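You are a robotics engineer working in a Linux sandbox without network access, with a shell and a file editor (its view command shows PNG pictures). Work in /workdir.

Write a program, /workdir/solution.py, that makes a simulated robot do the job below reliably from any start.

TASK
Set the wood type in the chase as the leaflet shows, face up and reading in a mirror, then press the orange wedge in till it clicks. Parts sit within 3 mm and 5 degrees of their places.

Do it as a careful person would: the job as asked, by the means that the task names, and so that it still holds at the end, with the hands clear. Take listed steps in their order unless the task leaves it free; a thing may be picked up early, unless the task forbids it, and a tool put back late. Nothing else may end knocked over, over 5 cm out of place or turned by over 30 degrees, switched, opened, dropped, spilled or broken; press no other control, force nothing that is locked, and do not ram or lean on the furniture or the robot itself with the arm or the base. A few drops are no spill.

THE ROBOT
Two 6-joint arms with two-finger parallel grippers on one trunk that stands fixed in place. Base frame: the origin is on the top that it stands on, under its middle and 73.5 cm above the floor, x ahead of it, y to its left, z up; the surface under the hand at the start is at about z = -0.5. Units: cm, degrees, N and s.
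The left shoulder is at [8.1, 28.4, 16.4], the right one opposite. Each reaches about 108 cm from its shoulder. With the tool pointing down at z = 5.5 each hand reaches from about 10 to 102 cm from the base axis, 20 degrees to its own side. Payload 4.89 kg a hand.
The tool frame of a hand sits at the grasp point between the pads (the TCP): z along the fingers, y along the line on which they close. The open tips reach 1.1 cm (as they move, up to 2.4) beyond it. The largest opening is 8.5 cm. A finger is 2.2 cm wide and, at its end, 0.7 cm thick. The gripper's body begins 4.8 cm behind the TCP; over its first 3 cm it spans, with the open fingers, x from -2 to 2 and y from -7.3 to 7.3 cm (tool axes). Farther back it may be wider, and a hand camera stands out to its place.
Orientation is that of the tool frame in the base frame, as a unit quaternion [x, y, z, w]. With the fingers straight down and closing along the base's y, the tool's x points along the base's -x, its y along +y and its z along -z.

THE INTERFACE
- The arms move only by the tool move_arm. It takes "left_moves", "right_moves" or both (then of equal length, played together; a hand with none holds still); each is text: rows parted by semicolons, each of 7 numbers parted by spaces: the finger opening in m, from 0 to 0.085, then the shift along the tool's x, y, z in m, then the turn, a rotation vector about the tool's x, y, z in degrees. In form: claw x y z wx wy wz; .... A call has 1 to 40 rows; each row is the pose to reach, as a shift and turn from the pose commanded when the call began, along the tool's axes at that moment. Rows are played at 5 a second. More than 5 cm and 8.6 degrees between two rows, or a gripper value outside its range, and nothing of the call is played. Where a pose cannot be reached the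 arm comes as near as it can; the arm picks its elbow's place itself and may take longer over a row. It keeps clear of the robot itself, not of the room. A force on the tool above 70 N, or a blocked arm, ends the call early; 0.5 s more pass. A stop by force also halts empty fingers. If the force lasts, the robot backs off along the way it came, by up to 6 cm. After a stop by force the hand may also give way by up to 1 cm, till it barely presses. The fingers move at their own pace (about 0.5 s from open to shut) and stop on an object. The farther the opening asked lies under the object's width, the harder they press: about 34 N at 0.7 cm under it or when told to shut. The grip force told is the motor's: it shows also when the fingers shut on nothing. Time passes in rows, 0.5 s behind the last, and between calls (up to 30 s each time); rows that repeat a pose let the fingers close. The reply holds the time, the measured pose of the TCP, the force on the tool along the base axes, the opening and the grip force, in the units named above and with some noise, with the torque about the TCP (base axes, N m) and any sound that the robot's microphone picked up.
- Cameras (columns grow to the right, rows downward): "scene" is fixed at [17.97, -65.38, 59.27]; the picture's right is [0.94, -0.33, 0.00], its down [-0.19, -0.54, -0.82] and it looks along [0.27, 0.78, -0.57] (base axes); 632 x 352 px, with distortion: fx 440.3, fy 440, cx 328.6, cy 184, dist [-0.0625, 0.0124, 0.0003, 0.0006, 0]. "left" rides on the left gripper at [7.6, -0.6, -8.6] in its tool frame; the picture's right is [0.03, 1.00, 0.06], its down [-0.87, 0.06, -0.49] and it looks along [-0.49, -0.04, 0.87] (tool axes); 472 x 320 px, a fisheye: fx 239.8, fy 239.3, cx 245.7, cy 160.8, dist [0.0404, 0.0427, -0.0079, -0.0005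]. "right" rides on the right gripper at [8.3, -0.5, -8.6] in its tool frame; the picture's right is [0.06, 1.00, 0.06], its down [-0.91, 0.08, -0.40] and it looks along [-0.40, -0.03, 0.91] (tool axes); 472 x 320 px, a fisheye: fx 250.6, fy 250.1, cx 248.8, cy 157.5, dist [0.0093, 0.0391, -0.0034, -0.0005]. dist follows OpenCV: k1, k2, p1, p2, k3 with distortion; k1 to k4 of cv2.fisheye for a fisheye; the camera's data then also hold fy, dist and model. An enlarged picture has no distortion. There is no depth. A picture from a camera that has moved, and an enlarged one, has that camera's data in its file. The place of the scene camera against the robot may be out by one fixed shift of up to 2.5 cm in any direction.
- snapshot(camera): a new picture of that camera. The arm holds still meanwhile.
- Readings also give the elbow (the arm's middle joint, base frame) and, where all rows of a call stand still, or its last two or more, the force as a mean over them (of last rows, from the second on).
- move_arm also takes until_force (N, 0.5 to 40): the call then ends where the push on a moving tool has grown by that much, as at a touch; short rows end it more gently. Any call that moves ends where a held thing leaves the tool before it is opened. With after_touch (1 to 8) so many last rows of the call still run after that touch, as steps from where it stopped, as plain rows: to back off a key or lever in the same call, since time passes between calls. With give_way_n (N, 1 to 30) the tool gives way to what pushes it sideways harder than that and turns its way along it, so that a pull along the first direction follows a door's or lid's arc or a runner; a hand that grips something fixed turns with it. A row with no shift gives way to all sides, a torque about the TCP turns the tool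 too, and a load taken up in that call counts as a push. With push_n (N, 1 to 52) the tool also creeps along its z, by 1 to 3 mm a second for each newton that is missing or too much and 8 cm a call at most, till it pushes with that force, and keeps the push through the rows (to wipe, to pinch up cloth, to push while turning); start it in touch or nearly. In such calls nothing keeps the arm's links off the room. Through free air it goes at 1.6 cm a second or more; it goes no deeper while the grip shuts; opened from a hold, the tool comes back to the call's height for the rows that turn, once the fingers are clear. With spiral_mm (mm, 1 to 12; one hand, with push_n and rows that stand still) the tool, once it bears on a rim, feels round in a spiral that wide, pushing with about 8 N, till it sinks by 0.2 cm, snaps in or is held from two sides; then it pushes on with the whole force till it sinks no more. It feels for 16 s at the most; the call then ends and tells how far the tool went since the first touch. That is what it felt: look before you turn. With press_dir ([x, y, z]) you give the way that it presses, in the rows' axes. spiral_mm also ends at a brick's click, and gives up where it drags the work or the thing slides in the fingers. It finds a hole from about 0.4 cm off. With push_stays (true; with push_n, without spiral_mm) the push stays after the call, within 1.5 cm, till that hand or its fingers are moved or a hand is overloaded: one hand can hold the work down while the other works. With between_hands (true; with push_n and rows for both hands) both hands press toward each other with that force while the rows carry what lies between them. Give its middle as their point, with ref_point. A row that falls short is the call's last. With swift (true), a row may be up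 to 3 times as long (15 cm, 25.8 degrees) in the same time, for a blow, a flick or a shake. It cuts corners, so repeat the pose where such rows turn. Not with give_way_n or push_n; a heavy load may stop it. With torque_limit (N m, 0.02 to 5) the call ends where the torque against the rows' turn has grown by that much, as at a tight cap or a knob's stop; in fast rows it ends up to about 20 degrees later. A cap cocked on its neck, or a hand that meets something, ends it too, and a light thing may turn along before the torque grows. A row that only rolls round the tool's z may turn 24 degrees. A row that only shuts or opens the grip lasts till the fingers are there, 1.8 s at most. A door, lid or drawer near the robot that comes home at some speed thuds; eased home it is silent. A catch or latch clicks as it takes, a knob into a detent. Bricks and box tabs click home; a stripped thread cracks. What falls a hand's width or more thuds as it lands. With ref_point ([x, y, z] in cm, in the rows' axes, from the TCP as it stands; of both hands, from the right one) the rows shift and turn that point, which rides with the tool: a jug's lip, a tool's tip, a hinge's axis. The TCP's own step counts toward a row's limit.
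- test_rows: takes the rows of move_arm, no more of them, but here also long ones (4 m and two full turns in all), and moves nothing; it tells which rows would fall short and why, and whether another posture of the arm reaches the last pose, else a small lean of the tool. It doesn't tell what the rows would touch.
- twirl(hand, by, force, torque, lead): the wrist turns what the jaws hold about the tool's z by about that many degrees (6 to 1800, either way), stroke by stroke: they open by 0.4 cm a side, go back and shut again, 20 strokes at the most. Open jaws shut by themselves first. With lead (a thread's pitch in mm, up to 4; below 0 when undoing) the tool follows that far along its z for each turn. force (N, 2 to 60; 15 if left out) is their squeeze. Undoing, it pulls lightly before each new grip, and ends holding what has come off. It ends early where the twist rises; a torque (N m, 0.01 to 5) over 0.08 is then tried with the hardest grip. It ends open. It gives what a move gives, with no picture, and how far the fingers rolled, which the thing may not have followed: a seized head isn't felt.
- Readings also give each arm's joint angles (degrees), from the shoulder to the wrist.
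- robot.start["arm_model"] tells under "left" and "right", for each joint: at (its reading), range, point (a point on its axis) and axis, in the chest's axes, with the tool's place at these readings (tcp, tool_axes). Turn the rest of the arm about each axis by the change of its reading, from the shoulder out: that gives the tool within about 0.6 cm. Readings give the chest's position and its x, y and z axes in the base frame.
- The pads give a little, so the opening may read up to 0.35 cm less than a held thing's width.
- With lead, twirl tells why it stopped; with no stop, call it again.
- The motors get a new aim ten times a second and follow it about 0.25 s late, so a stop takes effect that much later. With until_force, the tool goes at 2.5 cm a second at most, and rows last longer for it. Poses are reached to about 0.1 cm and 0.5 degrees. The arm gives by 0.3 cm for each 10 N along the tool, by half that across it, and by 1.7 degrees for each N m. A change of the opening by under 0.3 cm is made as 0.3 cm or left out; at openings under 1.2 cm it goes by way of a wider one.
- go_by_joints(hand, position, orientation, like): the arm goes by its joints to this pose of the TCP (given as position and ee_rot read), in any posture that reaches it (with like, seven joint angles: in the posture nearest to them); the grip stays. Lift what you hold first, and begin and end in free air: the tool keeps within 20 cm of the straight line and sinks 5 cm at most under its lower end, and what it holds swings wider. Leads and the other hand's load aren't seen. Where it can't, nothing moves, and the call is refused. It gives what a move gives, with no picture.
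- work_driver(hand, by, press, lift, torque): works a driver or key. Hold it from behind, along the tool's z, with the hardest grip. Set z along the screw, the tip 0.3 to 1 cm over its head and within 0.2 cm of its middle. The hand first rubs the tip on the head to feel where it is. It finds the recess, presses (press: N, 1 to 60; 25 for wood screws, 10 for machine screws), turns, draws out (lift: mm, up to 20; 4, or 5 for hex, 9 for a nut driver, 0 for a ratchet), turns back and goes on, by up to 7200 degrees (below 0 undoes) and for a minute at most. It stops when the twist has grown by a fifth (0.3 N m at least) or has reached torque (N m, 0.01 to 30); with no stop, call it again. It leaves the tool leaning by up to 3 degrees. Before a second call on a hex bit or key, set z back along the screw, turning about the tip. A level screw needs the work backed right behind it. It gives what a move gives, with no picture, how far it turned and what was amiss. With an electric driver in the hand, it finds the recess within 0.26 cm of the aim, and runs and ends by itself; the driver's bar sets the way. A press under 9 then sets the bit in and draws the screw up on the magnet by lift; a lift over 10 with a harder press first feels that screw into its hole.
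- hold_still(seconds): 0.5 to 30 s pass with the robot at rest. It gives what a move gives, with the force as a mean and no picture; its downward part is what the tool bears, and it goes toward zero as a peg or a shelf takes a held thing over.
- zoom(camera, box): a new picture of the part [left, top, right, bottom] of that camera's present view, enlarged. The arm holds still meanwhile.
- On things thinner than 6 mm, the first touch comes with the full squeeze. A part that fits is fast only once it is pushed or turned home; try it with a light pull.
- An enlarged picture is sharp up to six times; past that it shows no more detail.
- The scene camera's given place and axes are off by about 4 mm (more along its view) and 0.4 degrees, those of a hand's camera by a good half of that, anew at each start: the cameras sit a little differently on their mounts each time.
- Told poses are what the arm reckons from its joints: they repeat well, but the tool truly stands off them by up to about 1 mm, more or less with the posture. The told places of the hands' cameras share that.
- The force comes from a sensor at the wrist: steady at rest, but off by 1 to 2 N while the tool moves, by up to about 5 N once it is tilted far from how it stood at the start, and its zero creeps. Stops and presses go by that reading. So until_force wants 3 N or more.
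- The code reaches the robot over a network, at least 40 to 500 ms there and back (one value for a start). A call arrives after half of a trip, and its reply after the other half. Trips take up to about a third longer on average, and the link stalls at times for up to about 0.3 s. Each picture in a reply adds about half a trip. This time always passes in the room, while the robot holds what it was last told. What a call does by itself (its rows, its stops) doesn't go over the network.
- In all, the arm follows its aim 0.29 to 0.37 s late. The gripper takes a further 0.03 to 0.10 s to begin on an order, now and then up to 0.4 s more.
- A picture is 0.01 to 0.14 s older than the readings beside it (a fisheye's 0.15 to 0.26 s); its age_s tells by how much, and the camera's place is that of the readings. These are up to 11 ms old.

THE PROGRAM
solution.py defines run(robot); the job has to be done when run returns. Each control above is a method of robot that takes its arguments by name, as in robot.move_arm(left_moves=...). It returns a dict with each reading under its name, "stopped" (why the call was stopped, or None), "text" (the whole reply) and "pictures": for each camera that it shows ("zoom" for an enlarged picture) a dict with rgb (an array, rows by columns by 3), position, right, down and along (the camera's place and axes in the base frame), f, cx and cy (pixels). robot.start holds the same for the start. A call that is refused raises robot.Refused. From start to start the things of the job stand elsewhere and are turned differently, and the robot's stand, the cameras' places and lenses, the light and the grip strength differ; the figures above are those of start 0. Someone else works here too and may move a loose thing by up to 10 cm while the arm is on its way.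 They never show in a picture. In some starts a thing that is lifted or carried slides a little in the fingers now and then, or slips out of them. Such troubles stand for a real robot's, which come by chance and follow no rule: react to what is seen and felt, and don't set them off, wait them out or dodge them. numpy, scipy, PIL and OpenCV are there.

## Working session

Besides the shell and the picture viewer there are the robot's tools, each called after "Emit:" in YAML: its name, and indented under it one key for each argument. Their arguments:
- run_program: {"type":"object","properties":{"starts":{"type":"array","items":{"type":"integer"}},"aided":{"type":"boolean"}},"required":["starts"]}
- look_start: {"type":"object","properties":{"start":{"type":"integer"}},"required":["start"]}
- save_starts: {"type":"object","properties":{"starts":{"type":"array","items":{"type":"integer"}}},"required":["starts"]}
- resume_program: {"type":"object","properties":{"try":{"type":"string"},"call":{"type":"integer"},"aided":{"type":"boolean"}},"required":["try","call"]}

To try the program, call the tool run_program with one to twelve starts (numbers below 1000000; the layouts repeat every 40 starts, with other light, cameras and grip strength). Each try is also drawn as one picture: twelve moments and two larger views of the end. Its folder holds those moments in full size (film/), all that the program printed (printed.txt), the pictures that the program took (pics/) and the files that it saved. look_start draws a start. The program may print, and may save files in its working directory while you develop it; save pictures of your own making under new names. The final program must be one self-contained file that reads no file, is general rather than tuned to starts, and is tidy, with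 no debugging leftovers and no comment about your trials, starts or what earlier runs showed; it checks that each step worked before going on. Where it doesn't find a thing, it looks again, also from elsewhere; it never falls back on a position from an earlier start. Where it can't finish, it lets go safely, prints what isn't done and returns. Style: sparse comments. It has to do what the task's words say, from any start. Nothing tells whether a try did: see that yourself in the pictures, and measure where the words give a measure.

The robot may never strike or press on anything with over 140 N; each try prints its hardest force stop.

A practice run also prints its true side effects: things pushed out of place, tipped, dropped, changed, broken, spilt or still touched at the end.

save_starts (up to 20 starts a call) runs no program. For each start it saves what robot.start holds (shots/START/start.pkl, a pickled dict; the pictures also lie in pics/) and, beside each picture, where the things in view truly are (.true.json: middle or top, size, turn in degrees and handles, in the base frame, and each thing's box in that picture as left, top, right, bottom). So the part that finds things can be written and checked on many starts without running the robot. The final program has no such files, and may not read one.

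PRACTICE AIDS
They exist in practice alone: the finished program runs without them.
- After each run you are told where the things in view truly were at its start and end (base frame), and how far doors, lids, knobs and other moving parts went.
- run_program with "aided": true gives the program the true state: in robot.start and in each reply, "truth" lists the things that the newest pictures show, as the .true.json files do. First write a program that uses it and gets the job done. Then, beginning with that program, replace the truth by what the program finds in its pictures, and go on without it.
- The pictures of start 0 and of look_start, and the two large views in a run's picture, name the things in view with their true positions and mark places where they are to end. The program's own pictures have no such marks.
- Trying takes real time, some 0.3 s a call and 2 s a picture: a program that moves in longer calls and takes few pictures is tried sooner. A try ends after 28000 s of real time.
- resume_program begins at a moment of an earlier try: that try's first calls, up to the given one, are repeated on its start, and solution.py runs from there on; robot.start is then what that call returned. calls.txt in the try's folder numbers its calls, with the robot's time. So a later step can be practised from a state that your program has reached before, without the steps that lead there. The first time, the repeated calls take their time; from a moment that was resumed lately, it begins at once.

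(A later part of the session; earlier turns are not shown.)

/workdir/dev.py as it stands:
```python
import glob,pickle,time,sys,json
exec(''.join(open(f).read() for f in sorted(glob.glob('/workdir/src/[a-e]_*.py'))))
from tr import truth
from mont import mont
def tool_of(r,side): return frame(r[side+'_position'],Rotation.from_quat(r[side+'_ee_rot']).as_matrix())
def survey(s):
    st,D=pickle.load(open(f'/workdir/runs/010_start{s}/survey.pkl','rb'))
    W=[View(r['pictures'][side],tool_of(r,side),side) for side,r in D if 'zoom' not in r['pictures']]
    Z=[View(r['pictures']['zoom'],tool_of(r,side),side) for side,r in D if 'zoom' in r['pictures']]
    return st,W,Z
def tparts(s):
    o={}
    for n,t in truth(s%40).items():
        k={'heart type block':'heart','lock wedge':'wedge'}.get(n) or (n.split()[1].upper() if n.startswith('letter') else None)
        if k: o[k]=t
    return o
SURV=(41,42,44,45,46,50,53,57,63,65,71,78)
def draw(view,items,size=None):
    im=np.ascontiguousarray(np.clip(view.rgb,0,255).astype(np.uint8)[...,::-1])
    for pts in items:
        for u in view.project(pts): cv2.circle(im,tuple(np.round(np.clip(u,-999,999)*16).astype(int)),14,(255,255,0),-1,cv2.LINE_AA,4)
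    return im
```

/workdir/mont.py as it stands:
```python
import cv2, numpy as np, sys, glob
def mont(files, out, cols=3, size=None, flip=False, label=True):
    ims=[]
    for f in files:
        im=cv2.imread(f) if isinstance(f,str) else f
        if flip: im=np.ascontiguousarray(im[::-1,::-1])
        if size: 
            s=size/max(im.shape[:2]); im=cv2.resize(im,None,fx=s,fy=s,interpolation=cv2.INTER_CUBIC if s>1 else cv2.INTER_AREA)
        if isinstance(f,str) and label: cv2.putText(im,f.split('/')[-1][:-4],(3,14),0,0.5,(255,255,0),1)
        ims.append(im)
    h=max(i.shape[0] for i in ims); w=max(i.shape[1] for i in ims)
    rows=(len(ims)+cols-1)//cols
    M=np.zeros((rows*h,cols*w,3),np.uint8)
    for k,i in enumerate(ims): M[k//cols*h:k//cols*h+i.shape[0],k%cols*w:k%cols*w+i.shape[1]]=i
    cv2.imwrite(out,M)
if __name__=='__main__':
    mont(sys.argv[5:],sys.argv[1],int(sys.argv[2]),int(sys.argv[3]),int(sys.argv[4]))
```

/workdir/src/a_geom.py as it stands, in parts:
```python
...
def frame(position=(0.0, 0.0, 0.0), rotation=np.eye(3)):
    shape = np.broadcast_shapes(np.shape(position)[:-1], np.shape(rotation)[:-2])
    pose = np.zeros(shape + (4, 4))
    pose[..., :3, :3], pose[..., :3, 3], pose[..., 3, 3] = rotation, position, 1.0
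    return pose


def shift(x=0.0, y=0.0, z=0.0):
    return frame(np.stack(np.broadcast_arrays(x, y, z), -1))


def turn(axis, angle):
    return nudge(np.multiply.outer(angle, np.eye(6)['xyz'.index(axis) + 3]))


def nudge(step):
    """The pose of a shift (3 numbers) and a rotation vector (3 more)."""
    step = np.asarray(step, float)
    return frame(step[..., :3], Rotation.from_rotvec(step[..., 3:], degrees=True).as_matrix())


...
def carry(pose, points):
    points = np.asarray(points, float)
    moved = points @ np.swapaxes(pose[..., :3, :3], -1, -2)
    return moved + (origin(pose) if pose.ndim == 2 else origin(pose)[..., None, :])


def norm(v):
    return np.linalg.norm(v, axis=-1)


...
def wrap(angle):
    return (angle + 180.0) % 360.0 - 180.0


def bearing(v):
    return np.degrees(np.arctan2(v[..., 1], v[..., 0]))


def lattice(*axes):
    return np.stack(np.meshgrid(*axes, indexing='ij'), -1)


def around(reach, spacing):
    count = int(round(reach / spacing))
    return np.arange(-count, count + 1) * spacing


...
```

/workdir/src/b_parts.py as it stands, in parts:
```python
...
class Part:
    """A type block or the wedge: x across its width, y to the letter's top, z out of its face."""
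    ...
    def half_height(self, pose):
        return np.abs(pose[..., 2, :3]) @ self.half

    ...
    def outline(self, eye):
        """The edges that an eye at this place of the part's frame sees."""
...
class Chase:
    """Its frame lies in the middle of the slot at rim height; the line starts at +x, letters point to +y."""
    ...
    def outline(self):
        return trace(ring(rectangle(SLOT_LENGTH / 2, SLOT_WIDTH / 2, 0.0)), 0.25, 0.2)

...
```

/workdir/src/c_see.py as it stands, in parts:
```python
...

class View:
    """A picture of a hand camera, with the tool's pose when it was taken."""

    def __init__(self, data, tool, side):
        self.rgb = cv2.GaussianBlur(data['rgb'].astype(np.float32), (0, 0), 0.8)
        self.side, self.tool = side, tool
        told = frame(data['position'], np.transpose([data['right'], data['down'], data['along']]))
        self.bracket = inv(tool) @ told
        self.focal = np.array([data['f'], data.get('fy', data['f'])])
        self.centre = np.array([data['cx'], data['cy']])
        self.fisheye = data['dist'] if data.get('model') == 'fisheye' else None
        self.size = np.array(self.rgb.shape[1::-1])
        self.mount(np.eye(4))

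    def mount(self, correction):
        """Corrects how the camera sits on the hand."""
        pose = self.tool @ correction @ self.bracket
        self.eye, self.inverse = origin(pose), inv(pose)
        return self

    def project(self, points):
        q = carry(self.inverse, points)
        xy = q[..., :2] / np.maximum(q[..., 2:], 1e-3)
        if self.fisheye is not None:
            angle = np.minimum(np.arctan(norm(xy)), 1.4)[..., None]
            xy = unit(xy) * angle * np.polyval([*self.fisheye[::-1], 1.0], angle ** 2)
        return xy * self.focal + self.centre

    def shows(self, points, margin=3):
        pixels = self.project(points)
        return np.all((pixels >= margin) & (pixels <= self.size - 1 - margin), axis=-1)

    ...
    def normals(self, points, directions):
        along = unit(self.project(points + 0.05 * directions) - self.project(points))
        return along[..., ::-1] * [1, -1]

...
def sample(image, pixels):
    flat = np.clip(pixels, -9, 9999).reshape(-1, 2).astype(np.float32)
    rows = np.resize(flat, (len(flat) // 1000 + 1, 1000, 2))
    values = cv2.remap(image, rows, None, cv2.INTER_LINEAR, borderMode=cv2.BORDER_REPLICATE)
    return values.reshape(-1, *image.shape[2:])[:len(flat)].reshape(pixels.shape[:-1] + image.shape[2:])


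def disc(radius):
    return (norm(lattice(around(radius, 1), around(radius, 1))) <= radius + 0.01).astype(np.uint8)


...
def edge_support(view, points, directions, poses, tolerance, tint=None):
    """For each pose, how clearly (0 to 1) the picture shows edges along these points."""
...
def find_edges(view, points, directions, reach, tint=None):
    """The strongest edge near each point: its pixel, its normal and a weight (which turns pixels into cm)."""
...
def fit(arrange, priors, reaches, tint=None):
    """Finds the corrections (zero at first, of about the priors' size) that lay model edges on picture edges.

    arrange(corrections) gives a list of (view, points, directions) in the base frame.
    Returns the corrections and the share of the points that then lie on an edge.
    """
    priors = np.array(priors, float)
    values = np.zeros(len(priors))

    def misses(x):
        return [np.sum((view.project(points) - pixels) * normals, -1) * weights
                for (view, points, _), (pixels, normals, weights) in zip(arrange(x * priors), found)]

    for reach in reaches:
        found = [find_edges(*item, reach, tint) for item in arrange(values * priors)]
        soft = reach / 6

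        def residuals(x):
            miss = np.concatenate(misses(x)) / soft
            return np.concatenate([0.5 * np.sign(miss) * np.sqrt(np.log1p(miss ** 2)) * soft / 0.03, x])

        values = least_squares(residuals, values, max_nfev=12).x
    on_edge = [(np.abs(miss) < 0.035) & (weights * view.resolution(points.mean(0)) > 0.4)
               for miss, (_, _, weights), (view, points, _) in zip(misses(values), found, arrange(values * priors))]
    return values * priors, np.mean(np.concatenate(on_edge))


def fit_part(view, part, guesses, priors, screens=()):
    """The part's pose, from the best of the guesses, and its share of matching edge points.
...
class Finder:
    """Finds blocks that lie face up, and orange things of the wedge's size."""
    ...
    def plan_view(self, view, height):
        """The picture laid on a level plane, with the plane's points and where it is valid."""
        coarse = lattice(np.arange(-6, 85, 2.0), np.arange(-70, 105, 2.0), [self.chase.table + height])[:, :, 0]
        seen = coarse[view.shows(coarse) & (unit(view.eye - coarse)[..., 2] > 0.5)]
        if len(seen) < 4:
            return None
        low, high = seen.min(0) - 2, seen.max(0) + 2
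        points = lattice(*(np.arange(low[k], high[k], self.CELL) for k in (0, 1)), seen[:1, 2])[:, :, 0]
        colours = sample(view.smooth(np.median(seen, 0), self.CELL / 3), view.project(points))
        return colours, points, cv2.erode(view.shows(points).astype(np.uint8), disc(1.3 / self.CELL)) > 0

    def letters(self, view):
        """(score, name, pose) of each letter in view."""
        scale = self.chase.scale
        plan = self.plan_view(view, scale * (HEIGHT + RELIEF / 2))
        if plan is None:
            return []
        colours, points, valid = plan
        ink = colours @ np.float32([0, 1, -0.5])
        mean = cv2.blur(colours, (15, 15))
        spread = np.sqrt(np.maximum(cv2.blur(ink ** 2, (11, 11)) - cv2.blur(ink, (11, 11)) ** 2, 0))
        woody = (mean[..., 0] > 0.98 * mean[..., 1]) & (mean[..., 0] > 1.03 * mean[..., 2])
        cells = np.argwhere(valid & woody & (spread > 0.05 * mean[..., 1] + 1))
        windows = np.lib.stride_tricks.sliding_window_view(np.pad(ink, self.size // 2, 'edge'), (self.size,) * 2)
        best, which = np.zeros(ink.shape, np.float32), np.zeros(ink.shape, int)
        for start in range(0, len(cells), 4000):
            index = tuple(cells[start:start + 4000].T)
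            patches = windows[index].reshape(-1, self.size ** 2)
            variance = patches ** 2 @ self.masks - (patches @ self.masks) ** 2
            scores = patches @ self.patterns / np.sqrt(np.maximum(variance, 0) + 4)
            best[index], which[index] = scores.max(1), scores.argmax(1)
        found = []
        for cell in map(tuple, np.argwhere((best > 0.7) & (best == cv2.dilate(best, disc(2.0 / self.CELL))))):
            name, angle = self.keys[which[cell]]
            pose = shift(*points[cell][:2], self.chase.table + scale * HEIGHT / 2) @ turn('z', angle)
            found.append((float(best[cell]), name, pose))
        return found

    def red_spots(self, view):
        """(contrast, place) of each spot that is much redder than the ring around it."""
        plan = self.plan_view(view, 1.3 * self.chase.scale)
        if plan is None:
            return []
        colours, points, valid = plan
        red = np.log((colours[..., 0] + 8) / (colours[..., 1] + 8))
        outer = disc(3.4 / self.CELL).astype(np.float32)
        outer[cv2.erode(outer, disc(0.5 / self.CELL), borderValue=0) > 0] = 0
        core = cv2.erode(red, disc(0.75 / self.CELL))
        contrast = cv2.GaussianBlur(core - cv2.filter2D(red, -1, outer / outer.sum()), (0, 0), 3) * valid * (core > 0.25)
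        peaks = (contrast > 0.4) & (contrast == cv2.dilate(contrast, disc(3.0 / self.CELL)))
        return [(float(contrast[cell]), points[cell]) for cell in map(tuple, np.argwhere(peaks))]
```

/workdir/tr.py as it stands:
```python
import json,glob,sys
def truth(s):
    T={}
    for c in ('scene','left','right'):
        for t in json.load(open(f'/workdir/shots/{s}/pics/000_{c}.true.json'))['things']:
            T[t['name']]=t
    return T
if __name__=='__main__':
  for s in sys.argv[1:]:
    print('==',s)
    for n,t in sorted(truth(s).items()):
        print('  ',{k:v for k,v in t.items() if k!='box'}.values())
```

```bash
cd /workdir && python3 - <<'E'
import re
s=open('src/c_see.py').read()
s=s.replace('''    """A picture of a hand camera, with the tool's pose when it was taken."""

    def __init__(self, data, tool, side):''','''    """A picture of a hand's camera."""

    def __init__(self, data, side):''')
s=s.replace('''        self.side, self.tool = side, tool
        told = frame(data['position'], np.transpose([data['right'], data['down'], data['along']]))
        self.bracket = inv(tool) @ told
''','''        self.side = side
        self.told = frame(data['position'], np.transpose([data['right'], data['down'], data['along']]))
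''')
s=s.replace("pose = self.tool @ correction @ self.bracket","pose = self.told @ correction")
open('src/c_see.py','w').write(s)
s=open('dev.py').read()
s=s.replace("tool_of(r,side),side)","side)")
s+='''
def tchase(s):
    T=tparts(s); sc=np.mean([T[n]['size'][1]+T[n]['size'][0] for n in LINE if n in T])/np.mean([3+WIDTHS[n] for n in LINE if n in T])
    table=np.mean([T[n]['foot_top_z'][0] for n in LINE if n in T])
    return Chase(shift(30,0,table+RIM_HEIGHT*sc),sc)
'''
open('dev.py','w').write(s)
E
python3 - <<'E'
from dev import *
for s in SURV:
    st,W,Z=survey(s); T=tparts(s); c=tchase(s); t0=time.time(); F=Finder(c); t1=time.time()
    good=[];bad=[];reds=[];miss=[]
    for v in Z:
        L=F.letters(v)
        for sc,n,p in L:
            d={m:norm(np.array(t['centre'][:2])-p[:2,3]) for m,t in T.items()}; m=min(d,key=d.get)
            da=wrap(bearing(p[:3,0])-T[m]['yaw']); da=wrap(2*da)/2 if n in 'HNO' else da
            if m==n and d[m]<.8 and abs(da)<10: good.append(round(sc,2))
            else: bad.append((n,round(sc,2),m,round(d[m],1),int(da)))
        for n in LINE:
            if n in T and v.shows(np.array(T[n]['centre'])+[0,0,1.2],32) and n not in [l[1] for l in L]: miss.append(n)
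        for sc,p in F.red_spots(v):
            d={m:norm(np.array(t['centre'][:2])-p[:2]) for m,t in T.items()}; m=min(d,key=d.get)
            reds.append((round(sc,2),m if d[m]<1.5 else '-'))
    print(s,'%.1f %.1f'%(t1-t0,time.time()-t1),len(good),sorted(good)[:4],'BAD',bad,'MISS',miss,'RED',sorted(reds)[::-1][:6])
E
```

```text
41 0.0 0.2 10 [0.8, 0.85, 0.85, 0.86] BAD [('heart', 0.7, 'wedge', np.float64(3.4), -162), ('L', 0.83, 'wedge', np.float64(1.5), 178), ('heart', 0.73, 'U', np.float64(11.5), -174), ('heart', 0.76, 'Y', np.float64(2.3), -88), ('L', 0.78, 'wedge', np.float64(1.4), 178), ('heart', 0.73, 'K', np.float64(9.8), 48), ('L', 0.74, 'H', np.float64(4.1), 140), ('L', 0.74, 'H', np.float64(6.0), 50)] MISS [] RED []
42 0.0 0.1 9 [0.81, 0.86, 0.87, 0.88] BAD [('heart', 0.76, 'N', np.float64(16.2), 164), ('L', 0.72, 'U', np.float64(3.7), -115), ('L', 0.7, 'Y', np.float64(6.9), 5), ('L', 0.72, 'heart', np.float64(3.7), -41)] MISS ['O', 'N', 'O'] RED [(0.56, 'wedge')]
44 0.0 0.2 6 [0.82, 0.83, 0.87, 0.89] BAD [('L', 0.72, 'A', np.float64(9.1), -159), ('heart', 0.71, 'H', np.float64(2.6), -92), ('L', 0.7, 'A', np.float64(12.1), -69), ('L', 0.73, 'A', np.float64(10.3), 111), ('L', 0.72, 'A', np.float64(8.9), -159), ('L', 0.72, 'L', np.float64(9.9), 49), ('L', 0.71, 'wedge', np.float64(1.2), -86), ('L', 0.72, 'N', np.float64(9.8), 125), ('L', 0.73, 'N', np.float64(8.0), -155), ('L', 0.73, 'N', np.float64(9.9), 25)] MISS [] RED []
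45 0.0 0.2 11 [0.83, 0.84, 0.85, 0.86] BAD [('heart', 0.75, 'A', np.float64(10.0), 153), ('heart', 0.77, 'A', np.float64(15.9), -37), ('L', 0.76, 'K', np.float64(7.0), -100), ('L', 0.71, 'U', np.float64(5.5), 115), ('L', 0.71, 'E', np.float64(1.7), -92), ('L', 0.75, 'H', np.float64(5.7), 28)] MISS [] RED [(0.48, 'wedge')]
46 0.0 0.2 8 [0.87, 0.89, 0.89, 0.9] BAD [('L', 0.71, 'Y', np.float64(9.0), 78), ('L', 0.71, 'Y', np.float64(10.6), 168), ('L', 0.72, 'Y', np.float64(9.0), 78), ('L', 0.71, 'A', np.float64(9.0), 26), ('L', 0.71, 'Y', np.float64(10.8), 168), ('L', 0.73, 'L', np.float64(25.5), 9), ('heart', 0.75, 'L', np.float64(29.4), 149), ('heart', 0.7, 'L', np.float64(13.1), 9), ('L', 0.71, 'L', np.float64(13.3), -81), ('heart', 0.71, 'L', np.float64(9.4), -21)] MISS [] RED [(0.41, '-')]
50 0.0 0.2 8 [0.83, 0.87, 0.88, 0.88] BAD [('L', 0.75, 'A', np.float64(8.8), 169), ('L', 0.72, 'E', np.float64(1.2), 174), ('L', 0.8, 'wedge', np.float64(1.3), -86), ('heart', 0.73, 'wedge', np.float64(14.1), -116), ('L', 0.8, 'E', np.float64(9.9), 44), ('L', 0.76, 'A', np.float64(8.6), 169), ('L', 0.7, 'E', np.float64(1.2), -176), ('L', 0.85, 'heart', np.float64(6.9), 172), ('L', 0.72, 'T', np.float64(10.2), -118), ('L', 0.73, 'T', np.float64(6.3), 162)] MISS [] RED [(0.4, 'heart')]
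53 0.0 0.2 7 [0.79, 0.79, 0.83, 0.84] BAD [('heart', 0.77, 'K', np.float64(22.8), -134), ('heart', 0.7, 'K', np.float64(22.0), 166), ('L', 0.77, 'wedge', np.float64(1.5), 92), ('L', 0.75, 'wedge', np.float64(0.9), -178)] MISS [] RED [(0.43, 'wedge')]
57 0.0 0.2 6 [0.89, 0.89, 0.9, 0.9] BAD [] MISS [] RED []
63 0.0 0.2 9 [0.78, 0.8, 0.81, 0.82] BAD [('heart', 0.75, 'U', np.float64(22.8), -3), ('heart', 0.72, 'U', np.float64(21.2), 47), ('E', 0.77, 'H', np.float64(12.7), 16), ('L', 0.7, 'H', np.float64(11.4), 16), ('heart', 0.71, 'A', np.float64(4.6), -32)] MISS [] RED [(0.42, 'wedge')]
65 0.0 0.2 6 [0.83, 0.84, 0.84, 0.85] BAD [('heart', 0.7, 'E', np.float64(14.7), -39), ('heart', 0.76, 'E', np.float64(21.9), 101), ('A', 0.81, 'E', np.float64(21.0), 41), ('L', 0.79, 'wedge', np.float64(0.9), 91)] MISS [] RED [(0.62, 'wedge'), (0.51, 'wedge')]
71 0.0 0.2 5 [0.83, 0.86, 0.88, 0.9] BAD [('L', 0.72, 'O', np.float64(7.0), 129), ('L', 0.73, 'L', np.float64(10.9), -136), ('L', 0.75, 'wedge', np.float64(1.4), -90), ('L', 0.76, 'wedge', np.float64(1.3), 90), ('L', 0.71, 'L', np.float64(10.7), -136), ('L', 0.75, 'L', np.float64(40.0), 63), ('heart', 0.74, 'L', np.float64(43.7), -86), ('heart', 0.8, 'L', np.float64(41.0), 124), ('L', 0.76, 'L', np.float64(33.3), -116), ('T', 0.72, 'L', np.float64(35.8), 154), ('L', 0.7, 'L', np.float64(32.8), 154)] MISS [] RED [(0.46, 'wedge')]
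78 0.0 0.3 5 [0.85, 0.89, 0.92, 0.92] BAD [('L', 0.71, 'wedge', np.float64(10.5), -88), ('L', 0.7, 'wedge', np.float64(6.1), 2), ('L', 0.77, 'wedge', np.float64(1.1), -178), ('L', 0.71, 'wedge', np.float64(10.5), -88), ('L', 0.73, 'wedge', np.float64(7.6), -178), ('L', 0.71, 'wedge', np.float64(6.1), 2), ('L', 0.76, 'L', np.float64(14.9), 62), ('heart', 0.74, 'L', np.float64(34.7), -67), ('heart', 0.82, 'K', np.float64(32.1), -48), ('heart', 0.71, 'L', np.float64(13.8), 163), ('heart', 0.71, 'L', np.float64(10.7), 153)] MISS [] RED [(0.49, 'wedge')]
```

```bash
cd /workdir && python3 - <<'E'
s=open('src/c_see.py').read()
s=s.replace("woody = (mean[..., 0] > 0.98 * mean[..., 1]) & (mean[..., 0] > 1.03 * mean[..., 2])","woody = (mean[..., 0] > 0.9 * mean[..., 1]) & (mean[..., 0] > mean[..., 2])")
s=s.replace("core = cv2.erode(red, disc(0.75 / self.CELL))","core = cv2.morphologyEx(red, cv2.MORPH_OPEN, disc(0.75 / self.CELL))")
s=s.replace("(0, 0), 3) * valid * (core > 0.25)","(0, 0), 3) * valid * (core > 0.2)")
open('src/c_see.py','w').write(s)
E
cat > t6.py <<'E'
from dev import *
G=[];B=[];ims=[]
for s in SURV:
    st,W,Z=survey(s); T=tparts(s); c=tchase(s); F=Finder(c); t1=time.time()
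    reds=[];miss=[]
    for v in Z:
        L=F.letters(v)
        for sc,n,p in L:
            P=Part(n,c.scale)
            gs=p@nudge(lattice([0],[0],[0],[0],[0],around(4,2)).reshape(-1,6))
            p2,sup=fit_part(v,P,gs,[.2,.2,.3,.01,.01,4])
            d={m:norm(np.array(t['centre'][:2])-p[:2,3]) for m,t in T.items()}; m=min(d,key=d.get)
            da=wrap(bearing(p2[:3,0])-T[m]['yaw']); da=wrap(2*da)/2 if n in 'HNO' else da
            if m==n and d[m]<.8 and abs(da)<10: 
                G.append((round(sup,2),round(sc,2),n,s,round(da,1)))
                if sup<.6: ims.append(draw(v,[carry(p2,P.outline(carry(inv(p2),v.eye))[0])]))
            else: B.append((round(sup,2),round(sc,2),n,s,m,round(d[m],1)))
        for n in LINE:
            if n in T and v.shows(np.array(T[n]['centre'])+[0,0,1.2],32) and n not in [l[1] for l in L]: miss.append(n)
        for sc,p in F.red_spots(v):
            d={m:norm(np.array(t['centre'][:2])-p[:2]) for m,t in T.items()}; m=min(d,key=d.get)
            reds.append((round(sc,2),m if d[m]<1.5 else '-'))
    print(s,'%.1f'%(time.time()-t1),'MISS',miss,'RED',sorted(reds)[::-1][:6])
np.set_printoptions(legacy='1.25')
print(sorted(G)[:14]); print(np.median([g[0] for g in G]),np.std([g[4] for g in G])); print(sorted(B)[::-1][:10])
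if ims: mont(ims[:6],'v/m1.png',3)
E
echo "np.set_printoptions(legacy='1.25',suppress=True,precision=3,linewidth=170)" >> dev.py; python3 t6.py
```

```text
41 0.7 MISS [] RED [(0.52, 'heart')]
42 0.6 MISS [] RED [(0.83, 'wedge'), (0.82, 'heart')]
44 0.6 MISS [] RED []
45 0.7 MISS [] RED [(0.72, 'heart'), (0.66, 'wedge'), (0.57, 'wedge')]
46 0.7 MISS [] RED [(0.86, '-'), (0.56, 'heart'), (0.42, '-')]
50 0.6 MISS [] RED [(0.81, 'heart'), (0.52, 'wedge')]
53 0.5 MISS [] RED [(0.75, 'heart'), (0.58, 'wedge'), (0.49, 'wedge'), (0.41, '-')]
57 0.3 MISS [] RED [(0.54, 'heart')]
63 0.6 MISS [] RED [(0.73, 'wedge'), (0.56, 'heart')]
65 0.5 MISS [] RED [(0.88, 'wedge'), (0.75, 'wedge'), (0.68, 'heart')]
71 0.7 MISS [] RED [(0.8, '-'), (0.65, '-'), (0.6, 'wedge'), (0.6, '-')]
78 0.7 MISS [] RED [(0.85, '-'), (0.85, '-'), (0.71, 'heart'), (0.66, 'wedge'), (0.59, '-'), (0.41, '-')]
[(0.39, 0.81, 'O', 63, -1.4), (0.41, 0.78, 'L', 63, 0.2), (0.46, 0.87, 'L', 45, -0.4), (0.5, 0.82, 'K', 63, 1.8), (0.52, 0.85, 'U', 41, 0.7), (0.53, 0.83, 'K', 71, 2.0), (0.54, 0.79, 'K', 53, -0.0), (0.54, 0.85, 'U', 78, 0.1), (0.55, 0.84, 'T', 53, 0.7), (0.56, 0.9, 'U', 57, 0.1), (0.57, 0.86, 'K', 41, 0.1), (0.58, 0.86, 'N', 45, 0.4), (0.58, 0.9, 'N', 57, -0.2), (0.59, 0.85, 'E', 41, 1.1)]
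0.74 0.6189645574399743
[(0.59, 0.77, 'E', 63, 'H', 12.7), (0.49, 0.85, 'L', 50, 'heart', 6.9), (0.45, 0.71, 'L', 45, 'U', 5.5), (0.44, 0.79, 'L', 65, 'wedge', 0.9), (0.38, 0.75, 'L', 53, 'wedge', 0.9), (0.38, 0.7, 'L', 42, 'Y', 6.9), (0.37, 0.78, 'L', 41, 'wedge', 1.4), (0.36, 0.71, 'heart', 46, 'L', 9.4), (0.34, 0.71, 'L', 78, 'wedge', 10.5), (0.34, 0.7, 'heart', 46, 'L', 13.1)]
```

View /workdir/v/m1.png

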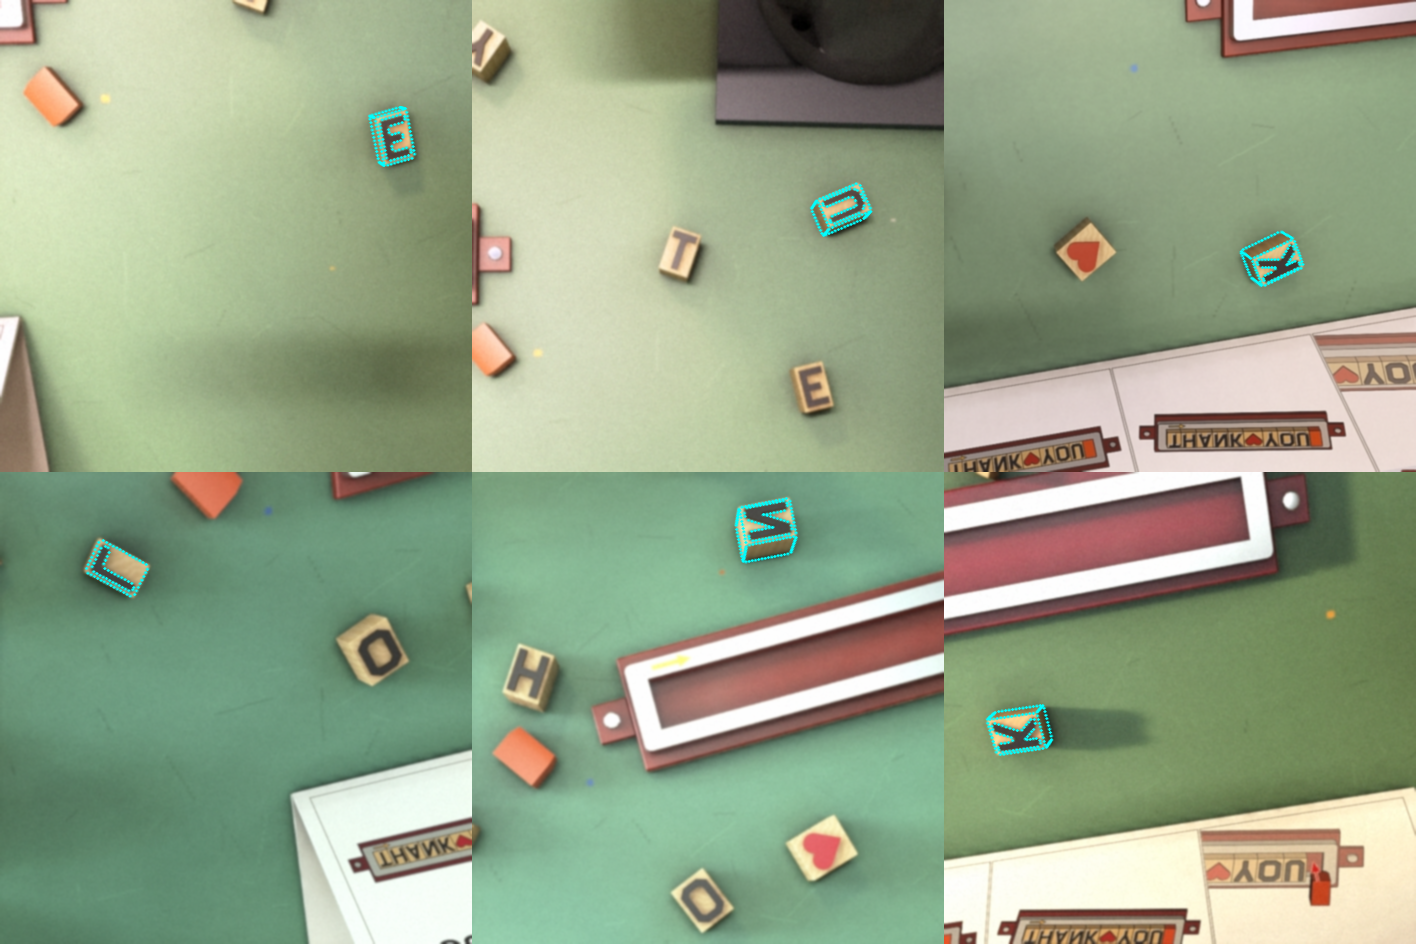

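```bash
cd /workdir && python3 - <<'E'
s=open('src/c_see.py').read()
s=s.replace('''    on_edge = [(np.abs(miss) < 0.035) & (weights * view.resolution(points.mean(0)) > 0.4)
               for miss, (_, _, weights), (view, points, _) in zip(misses(values), found, arrange(values * priors))]
''','''    on_edge = []
    for (view, points, _), (pixels, normals, weights) in zip(arrange(values * priors), found):
        resolution = view.resolution(points.mean(0))
        miss = np.abs(np.sum((view.project(points) - pixels) * normals, -1))
        on_edge.append((miss < max(1.0, 0.04 * resolution)) & (weights * resolution > 0.35))
''')
s=s.replace('''    def misses(x):
        return [np.sum((view.project(points) - pixels) * normals, -1) * weights
                for (view, points, _), (pixels, normals, weights) in zip(arrange(x * priors), found)]

    for reach in reaches:
        found = [find_edges(*item, reach, tint) for item in arrange(values * priors)]
        soft = reach / 6

        def residuals(x):
            miss = np.concatenate(misses(x)) / soft
            return np.concatenate([0.5 * np.sign(miss) * np.sqrt(np.log1p(miss ** 2)) * soft / 0.03, x])

        values = least_squares(residuals, values, max_nfev=12).x
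''','''    def residuals(x):
        miss = np.concatenate([np.sum((view.project(points) - pixels) * normals, -1) * weights
                               for (view, points, _), (pixels, normals, weights) in zip(arrange(x * priors), found)])
        return np.concatenate([3 * reach * np.sign(miss) * np.sqrt(np.log1p((6 * miss / reach) ** 2)), x])

    for reach in reaches:
        found = [find_edges(*item, reach, tint) for item in arrange(values * priors)]
        values = least_squares(residuals, values, max_nfev=12).x
''')
s=s.replace("3 * reach * np.sign(miss)","8 * reach * np.sign(miss)")
s=s[:s.index("    def letters(self, view):")]+'''    def letters(self, view):
        """The blocks that show their letter, each with a score."""
        scale = self.chase.scale
        colours, points, valid = self.plan_view(view, scale * (HEIGHT + RELIEF / 2))
        ink = colours @ np.float32([0, 1, -0.5])
        mean = cv2.blur(colours, (15, 15))
        spread = np.sqrt(np.maximum(cv2.blur(ink ** 2, (11, 11)) - cv2.blur(ink, (11, 11)) ** 2, 0))
        woody = (mean[..., 0] > 0.9 * mean[..., 1]) & (mean[..., 0] > mean[..., 2])
        cells = np.argwhere(valid & woody & (spread > 0.05 * mean[..., 1] + 1))
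        windows = np.lib.stride_tricks.sliding_window_view(np.pad(ink, self.size // 2, 'edge'), (self.size,) * 2)
        best, which = np.zeros(ink.shape, np.float32), np.zeros(ink.shape, int)
        for start in range(0, len(cells), 4000):
            index = tuple(cells[start:start + 4000].T)
            patches = windows[index].reshape(-1, self.size ** 2)
            variance = patches ** 2 @ self.masks - (patches @ self.masks) ** 2
            scores = patches @ self.patterns / np.sqrt(np.maximum(variance, 0) + 4)
            best[index], which[index] = scores.max(1), scores.argmax(1)
        found = []
        for cell in map(tuple, np.argwhere((best > 0.68) & (best == cv2.dilate(best, disc(2.0 / self.CELL))))):
            name, angle = self.keys[which[cell]]
            if name == 'heart' and colours[cell][0] < 1.25 * colours[cell][1]:
                continue
            part = Part(name, scale)
            guess = shift(*points[cell][:2], self.chase.table + part.half[2]) @ turn('z', angle + around(4, 2))
            part.pose, support = fit_part(view, part, guess, ON_TABLE)
            part.score = float(best[cell] + support) / 2
            found.append(part)
        return [part for part in found if part.score > 0.64]

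    def wedges(self, view):
        """Fits the wedge to each spot that is much redder than the ring around it."""
        colours, points, valid = self.plan_view(view, 1.3 * self.chase.scale)
        red = np.log((colours[..., 0] + 8) / (colours[..., 1] + 8))
        outer = disc(3.4 / self.CELL).astype(np.float32)
        outer[cv2.erode(outer, disc(0.5 / self.CELL), borderValue=0) > 0] = 0
        core = cv2.morphologyEx(red, cv2.MORPH_OPEN, disc(0.7 / self.CELL))
        contrast = cv2.GaussianBlur((core - cv2.filter2D(red, -1, outer / outer.sum())) * (core > 0.15), (0, 0), 5)
        peaks = valid & (contrast > 0.22) & (contrast == cv2.dilate(contrast, disc(3.0 / self.CELL)))
        found = []
        for cell in map(tuple, np.argwhere(peaks)):
            part = Part('wedge', self.chase.scale)
            self.settle(view, part, points[cell], [turn('y', 90), np.eye(4), turn('y', 180), turn('x', 90)])
            inside = sample(view.rgb, view.project(carry(part.pose, lattice(*[[-0.6, 0, 0.6]] * 3) * part.half)))
            tone = np.log((inside[..., 0] + 8) / (inside[..., 1] + 8))
            if part.score > 0.55 and tone.min() > max(0.15, 0.6 * np.median(tone)):
                found.append(part)
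        return found

    def settle(self, view, part, place, attitudes, reach=0.6):
        """Fits a part that rests near a place, in whichever of the attitudes matches best."""
        part.score = 0.0
        offsets = lattice(around(reach, 0.15), around(reach, 0.15)).reshape(-1, 2)
        for attitude in attitudes:
            middle = shift(*place[:2], self.chase.table + part.half_height(attitude))
            trials = []
            for angle in range(0, 360, 10):
                guesses = shift(*offsets.T) @ middle @ turn('z', angle) @ attitude
                points, directions = part.outline(carry(inv(guesses[len(guesses) // 2]), view.eye))
                support = edge_support(view, points[::2], directions[::2], guesses, 0.15)
                trials.append((support.max(), guesses[np.argmax(support)]))
            for _, guess in sorted(trials, key=lambda trial: -trial[0])[:4]:
                level = np.abs(attitude[2, :3])
                priors = [*(0.2 + 0.0 * level), *(0.01 + 4 * level)]
                pose, support = fit_part(view, part, guess[None], priors)
                if support > part.score:
                    part.pose, part.score = pose, support


def spot_chase(view):
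    """A rough guess of the chase in a wide picture: a long red floor between pale rails."""
    cell, height = 0.4, RIM_HEIGHT - 0.5
    points = lattice(np.arange(5, 70, cell), np.arange(-50, 90, cell), [height])[:, :, 0]
    logs = view.logs()
    red = sample(logs[..., 0] - logs[..., 1], view.project(points))
    valid = cv2.erode(view.shows(points).astype(np.uint8), disc(4))
    offsets = lattice(around(16, cell), around(16, cell))
    guesses = []
    for angle in range(0, 180, 3):
        x, y = np.abs(np.moveaxis(offsets @ turn('z', angle)[:2, :2], -1, 0))
        zones = [(x < 5) & (y < 1.1), (x > 5) & (x < 10.3) & (y < 1.1), (x < 11) & (y > 1.8) & (y < 2.5),
                 (x > 11) & (x < 12.3) & (y < 2.5), (x < 12) & (y > 4.2) & (y < 5.2)]
        middle, outer, rails, ends, beside = (cv2.filter2D(red, -1, np.float32(z / z.sum())) for z in zones)
        floor = np.minimum(middle, outer)
        score = (np.minimum(floor - rails, floor - beside) + 0.3 * (outer - ends)) * valid
        index = np.unravel_index(np.argmax(score), score.shape)
        guesses.append((float(score[index]), Chase(frame(points[index]) @ turn('z', angle), 1.0)))
    return max(guesses, key=lambda guess: guess[0])


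def fit_chase(chase, views, reaches, priors, mounts=None):
    """Refines the chase (x, y, z, turn, scale) and, if given, how each camera sits on its hand."""
    points, directions = chase.outline()
    sides = sorted({view.side for view in views}) if mounts is not None else []

    def unpack(values):
        moved = Chase(chase.pose @ shift(*values[:3]) @ turn('z', values[3]), chase.scale + values[4])
        return moved, {side: nudge(values[5 + 6 * k:11 + 6 * k]) for k, side in enumerate(sides)}

    def arrange(values):
        moved, corrections = unpack(values)
        placed, along = carry(moved.pose, moved.scale * points), directions @ moved.pose[:3, :3].T
        return [(view.mount(corrections[view.side]) if sides else view, placed[keep], along[keep])
                for view, keep in zip(views, in_view)]

    in_view = [view.shows(carry(chase.pose, chase.scale * points), 12) for view in views]
    values, support = fit(arrange, [*priors, *MOUNT_PLAY * len(sides)], reaches, RIM_TINT)
    moved, corrections = unpack(values)
    if sides:
        mounts.update(corrections)
    return moved, support


def arrow_evidence(chase, view):
    """Positive where the yellow arrow lies on the rail at the +x end, negative at the other."""
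    def yellowness(sign):
        shaft = lattice(np.linspace(8.7, 10.2, 8), -SLOT_WIDTH / 2 - np.array([0.45, 0.55, 0.65]), [0.0])[:, :, 0]
        spots = [carry(chase.pose, chase.scale * shaft * [sign, sign * rail, 1]) for rail in (1, -1)]
        if not view.shows(np.array(spots)).all():
            return 0.0
        arrow, plain = (sample(view.rgb, view.project(spot)) @ [0.5, 0.5, -1] for spot in spots)
        return max(0.0, np.median(arrow.max(1)) - np.median(plain.max(1)))

    return yellowness(1) - yellowness(-1)
'''
s=s.replace('''        if len(seen) < 4:
            return None
        low, high''','''        seen = seen if len(seen) else coarse[0, :1]
        low, high''')
s=s.replace('''class View:''','''RIM_TINT = (-0.5, 1.0, 0.0)
MOUNT_PLAY = [0.25, 0.25, 0.3, 0.25, 0.25, 0.25]
ON_TABLE = [0.2, 0.2, 0.1, 0.01, 0.01, 4.0]


class View:''',1)
open('src/c_see.py','w').write(s)
E
cat > t7.py <<'E'
from dev import *
ims=[]
for s in SURV:
    st,W,Z=survey(s); T=tparts(s); c0=tchase(s); t0=time.time(); o=[]
    for w,z in zip(W,Z):
        sc,c=spot_chase(w)
        pts=carry(c.pose,c.outline()[0])
        o.append((round(sc,2),*np.round(c.pose[:2,3]).astype(int),int(bearing(c.pose[:3,0]))))
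        if z.shows(pts,12).mean()>.6:
            c2,sup=fit_chase(c,[z],(1.2,.6,.3,.15),[1,.5,.3,3,.05])
            o[-1]+=('FIT',round(sup,2),round(c2.scale-c0.scale,3),round(arrow_evidence(c2,z)))
            if sup<.8: ims.append(draw(z,[carry(c2.pose,c2.scale*c2.outline()[0])]))
    print(s,'%.1f'%(time.time()-t0),*o)
    F=Finder(c0); t0=time.time(); o=[]
    for z in Z:
        got=F.wedges(z)
        for p in got:
            o.append((round(p.score,2),round(norm(p.pose[:2,3]-T['wedge']['centre'][:2]),1),int(wrap(bearing(p.pose[:3,1])-T['wedge']['yaw'])),round(p.pose[2,2]),int(wrap(bearing(p.pose[:3,2])-T['wedge']['yaw']))))
        if not got and z.shows(np.array(T['wedge']['centre']),35): o.append('MISS')
    print('    wedge %.1f'%(time.time()-t0),*o)
if ims: mont(ims[:6],'v/m1.png',3)
E
python3 t7.py; python3 t6.py 2>&1 | tail -1
```

```text
41 2.6 (0.25, 25, 8, 92) (0.29, 25, 5, 92) (0.46, 26, 4, 92) (0.39, 39, -45, 92)
    wedge 1.2 MISS
42 2.5 (0.42, 28, 7, 99) (0.43, 45, -44, 89) (0.73, 29, 8, 96) (0.47, 47, -49, 102)
    wedge 2.6 (0.82, 0.2, -91, 0, 178)
44 2.6 (0.41, 32, -30, 111) (0.39, 33, -28, 89) (0.75, 32, 18, 84) (0.55, 32, 19, 84)
    wedge 0.9 (0.8, 0.4, -89, 1, 4)
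45 2.6 (0.53, 21, 9, 105) (0.52, 21, 9, 105) (0.74, 20, 8, 105) (0.59, 20, 8, 105, 'FIT', 0.47, -0.143, -7)
    wedge 1.8 (0.87, 0.4, -89, 0, -179)
46 3.3 (0.54, 34, 39, 75) (0.62, 34, 38, 75, 'FIT', 0.67, 0.603, -8) (0.4, 34, 39, 75, 'FIT', 0.69, 0.607, 0) (0.68, 33, 38, 78) (0.71, 34, 38, 75)
    wedge 2.9 (0.6, 61.6, 116, 0, 26)
50 2.7 (0.43, 27, 5, 87) (0.35, 27, 5, 87) (0.68, 27, 6, 89) (0.38, 27, 6, 89, 'FIT', 0.1, 0.364, -5)
    wedge 1.9 (0.8, 0.2, -90, 0, 179)
53 2.7 (0.6, 29, 23, 96, 'FIT', 0.89, 0.239, 0) (0.53, 29, 24, 96, 'FIT', 0.67, 0.616, 0) (0.84, 29, 24, 96) (0.76, 29, 23, 96)
    wedge 5.2 (0.7, 0.2, -90, 0, 179)
57 2.6 (0.59, 31, 1, 84) (0.5, 31, 1, 84) (0.71, 31, 1, 84, 'FIT', 0.07, -0.098, 0) (0.33, 39, -45, 102)
    wedge 3.9
63 2.6 (0.51, 26, 7, 102) (0.48, 26, 6, 102) (0.68, 26, 6, 102) (0.62, 53, -50, 89)
    wedge 3.8
65 2.7 (0.56, 22, 4, 92) (0.54, 22, 4, 92) (0.48, 21, 6, 92) (0.6, 21, 3, 92, 'FIT', 0.56, 0.629, 18)
    wedge 3.8 (0.74, 0.5, -89, 0, -179) (0.79, 0.6, -90, 0, 179)
71 3.2 (0.55, 39, 57, 81, 'FIT', 0.66, 0.617, 0) (0.67, 39, 56, 81) (0.67, 39, 56, 81) (0.35, 64, -18, 0) (0.74, 39, 56, 78)
    wedge 3.8 (0.77, 0.2, -89, 0, -179)
78 3.2 (0.44, 36, 42, 78) (0.69, 36, 42, 78) (0.51, 36, 42, 78, 'FIT', 0.59, 0.617, 0) (0.5, 33, 32, 84) (0.89, 36, 41, 78)
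    wedge 6.9 (0.9, 0.2, -89, 0, -179)
TypeError: cannot unpack non-iterable Part object
```

```bash
cd /workdir && python3 - <<'E'
s=open('src/c_see.py').read()
a=s.index("def spot_chase(view):"); b=s.index("def fit_chase(")
s=s[:a]+'''def spot_chase(view):
    """A score and a rough guess for the chase in a wide picture: a pale rim round a red floor."""
    cell, guesses = 0.35, []
    x, y = np.abs(np.moveaxis(lattice(around(12.6, cell), around(3.2, cell)), -1, 0))
    for angle in range(0, 180, 2):
        plane = shift(35, 20, RIM_HEIGHT - 0.5) @ turn('z', angle)
        points = carry(plane, lattice(around(70, cell), around(45, cell), [0.0])[:, :, 0])
        colours = sample(view.rgb, view.project(points)) * view.shows(points)[..., None]
        pale = (colours[..., 1] + 8) / (colours[..., 0] + 8) + np.log(colours[..., 1] + 8) / 4
        for scale in (0.95, 1.0, 1.05):
            outside = np.maximum(x / scale - SLOT_LENGTH / 2, y / scale - SLOT_WIDTH / 2)
            rim = np.clip((RAIL / 2 - np.abs(outside - RAIL / 2)) / cell + 0.5, 0, 1).astype(np.float32)
            score = cv2.matchTemplate(pale.astype(np.float32), rim, cv2.TM_CCOEFF_NORMED)
            index = np.unravel_index(np.argmax(score), score.shape)
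            middle = points[index[0] + len(x) // 2, index[1] + x.shape[1] // 2]
            guesses.append((float(score[index]), Chase(frame(middle) @ turn('z', angle), scale)))
    return max(guesses, key=lambda guess: guess[0])


'''+s[b:]
s=s.replace("return along[..., ::-1] * [1, -1]","return along[..., ::-1] * [-1, 1]")
open('src/c_see.py','w').write(s)
s=open('t7.py').read()
s=s.replace("    F=Finder(c0)","    continue\n    F=Finder(c0)").replace("(1.2,.6,.3,.15)","(.8,.5,.3,.15)")
open('t7.py','w').write(s)
E
python3 t7.py
```

```text
41 7.9 (0.56, 53, -14, 92) (0.57, 52, -14, 92) (0.53, 26, 6, 92) (0.51, 25, 7, 92, 'FIT', 1.0, -0.041, -11)
42 7.7 (0.87, 28, 7, 98) (0.87, 28, 7, 98) (0.89, 29, 8, 98) (0.81, 28, 8, 98, 'FIT', 1.0, -0.007, -48)
44 7.6 (0.81, 32, 19, 86) (0.81, 32, 20, 84) (0.83, 32, 18, 84) (0.74, 32, 19, 84)
45 7.8 (0.79, 21, 8, 104) (0.84, 21, 8, 104) (0.85, 20, 8, 104) (0.83, 20, 8, 104, 'FIT', 1.0, -0.031, -87)
46 9.5 (0.76, 34, 39, 74) (0.74, 34, 39, 76, 'FIT', 1.0, -0.029, -102) (0.63, 34, 38, 74, 'FIT', 0.93, -0.025, 0) (0.54, 58, 35, 72) (0.74, 34, 38, 76)
50 7.7 (0.84, 27, 6, 88) (0.81, 27, 6, 88) (0.88, 27, 6, 88) (0.79, 27, 6, 88, 'FIT', 1.0, -0.019, -46)
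53 7.7 (0.83, 29, 23, 96, 'FIT', 1.0, -0.03, 0) (0.82, 29, 23, 96, 'FIT', 1.0, -0.03, 0) (0.72, 29, 22, 96) (0.82, 29, 23, 96)
57 7.7 (0.89, 31, 1, 84) (0.85, 31, 1, 84) (0.85, 31, 1, 84, 'FIT', 1.0, -0.028, -128) (0.86, 31, 1, 84, 'FIT', 1.0, -0.018, -81)
63 7.5 (0.6, 26, 7, 102) (0.83, 26, 6, 102) (0.83, 26, 6, 102) (0.81, 26, 6, 102, 'FIT', 1.0, -0.035, -93)
65 7.6 (0.85, 22, 3, 92) (0.82, 22, 3, 92) (0.61, 21, 2, 92) (0.87, 21, 3, 92, 'FIT', 1.0, -0.019, -97)
71 9.5 (0.81, 39, 57, 80, 'FIT', 1.0, -0.043, 0) (0.81, 39, 56, 80) (0.81, 39, 56, 80) (0.52, 84, 52, 59) (0.84, 39, 55, 80)
78 9.4 (0.86, 36, 42, 78) (0.86, 36, 42, 76) (0.8, 36, 42, 78, 'FIT', 1.0, -0.046, -69) (0.56, 59, 35, 78) (0.83, 36, 41, 78)
```

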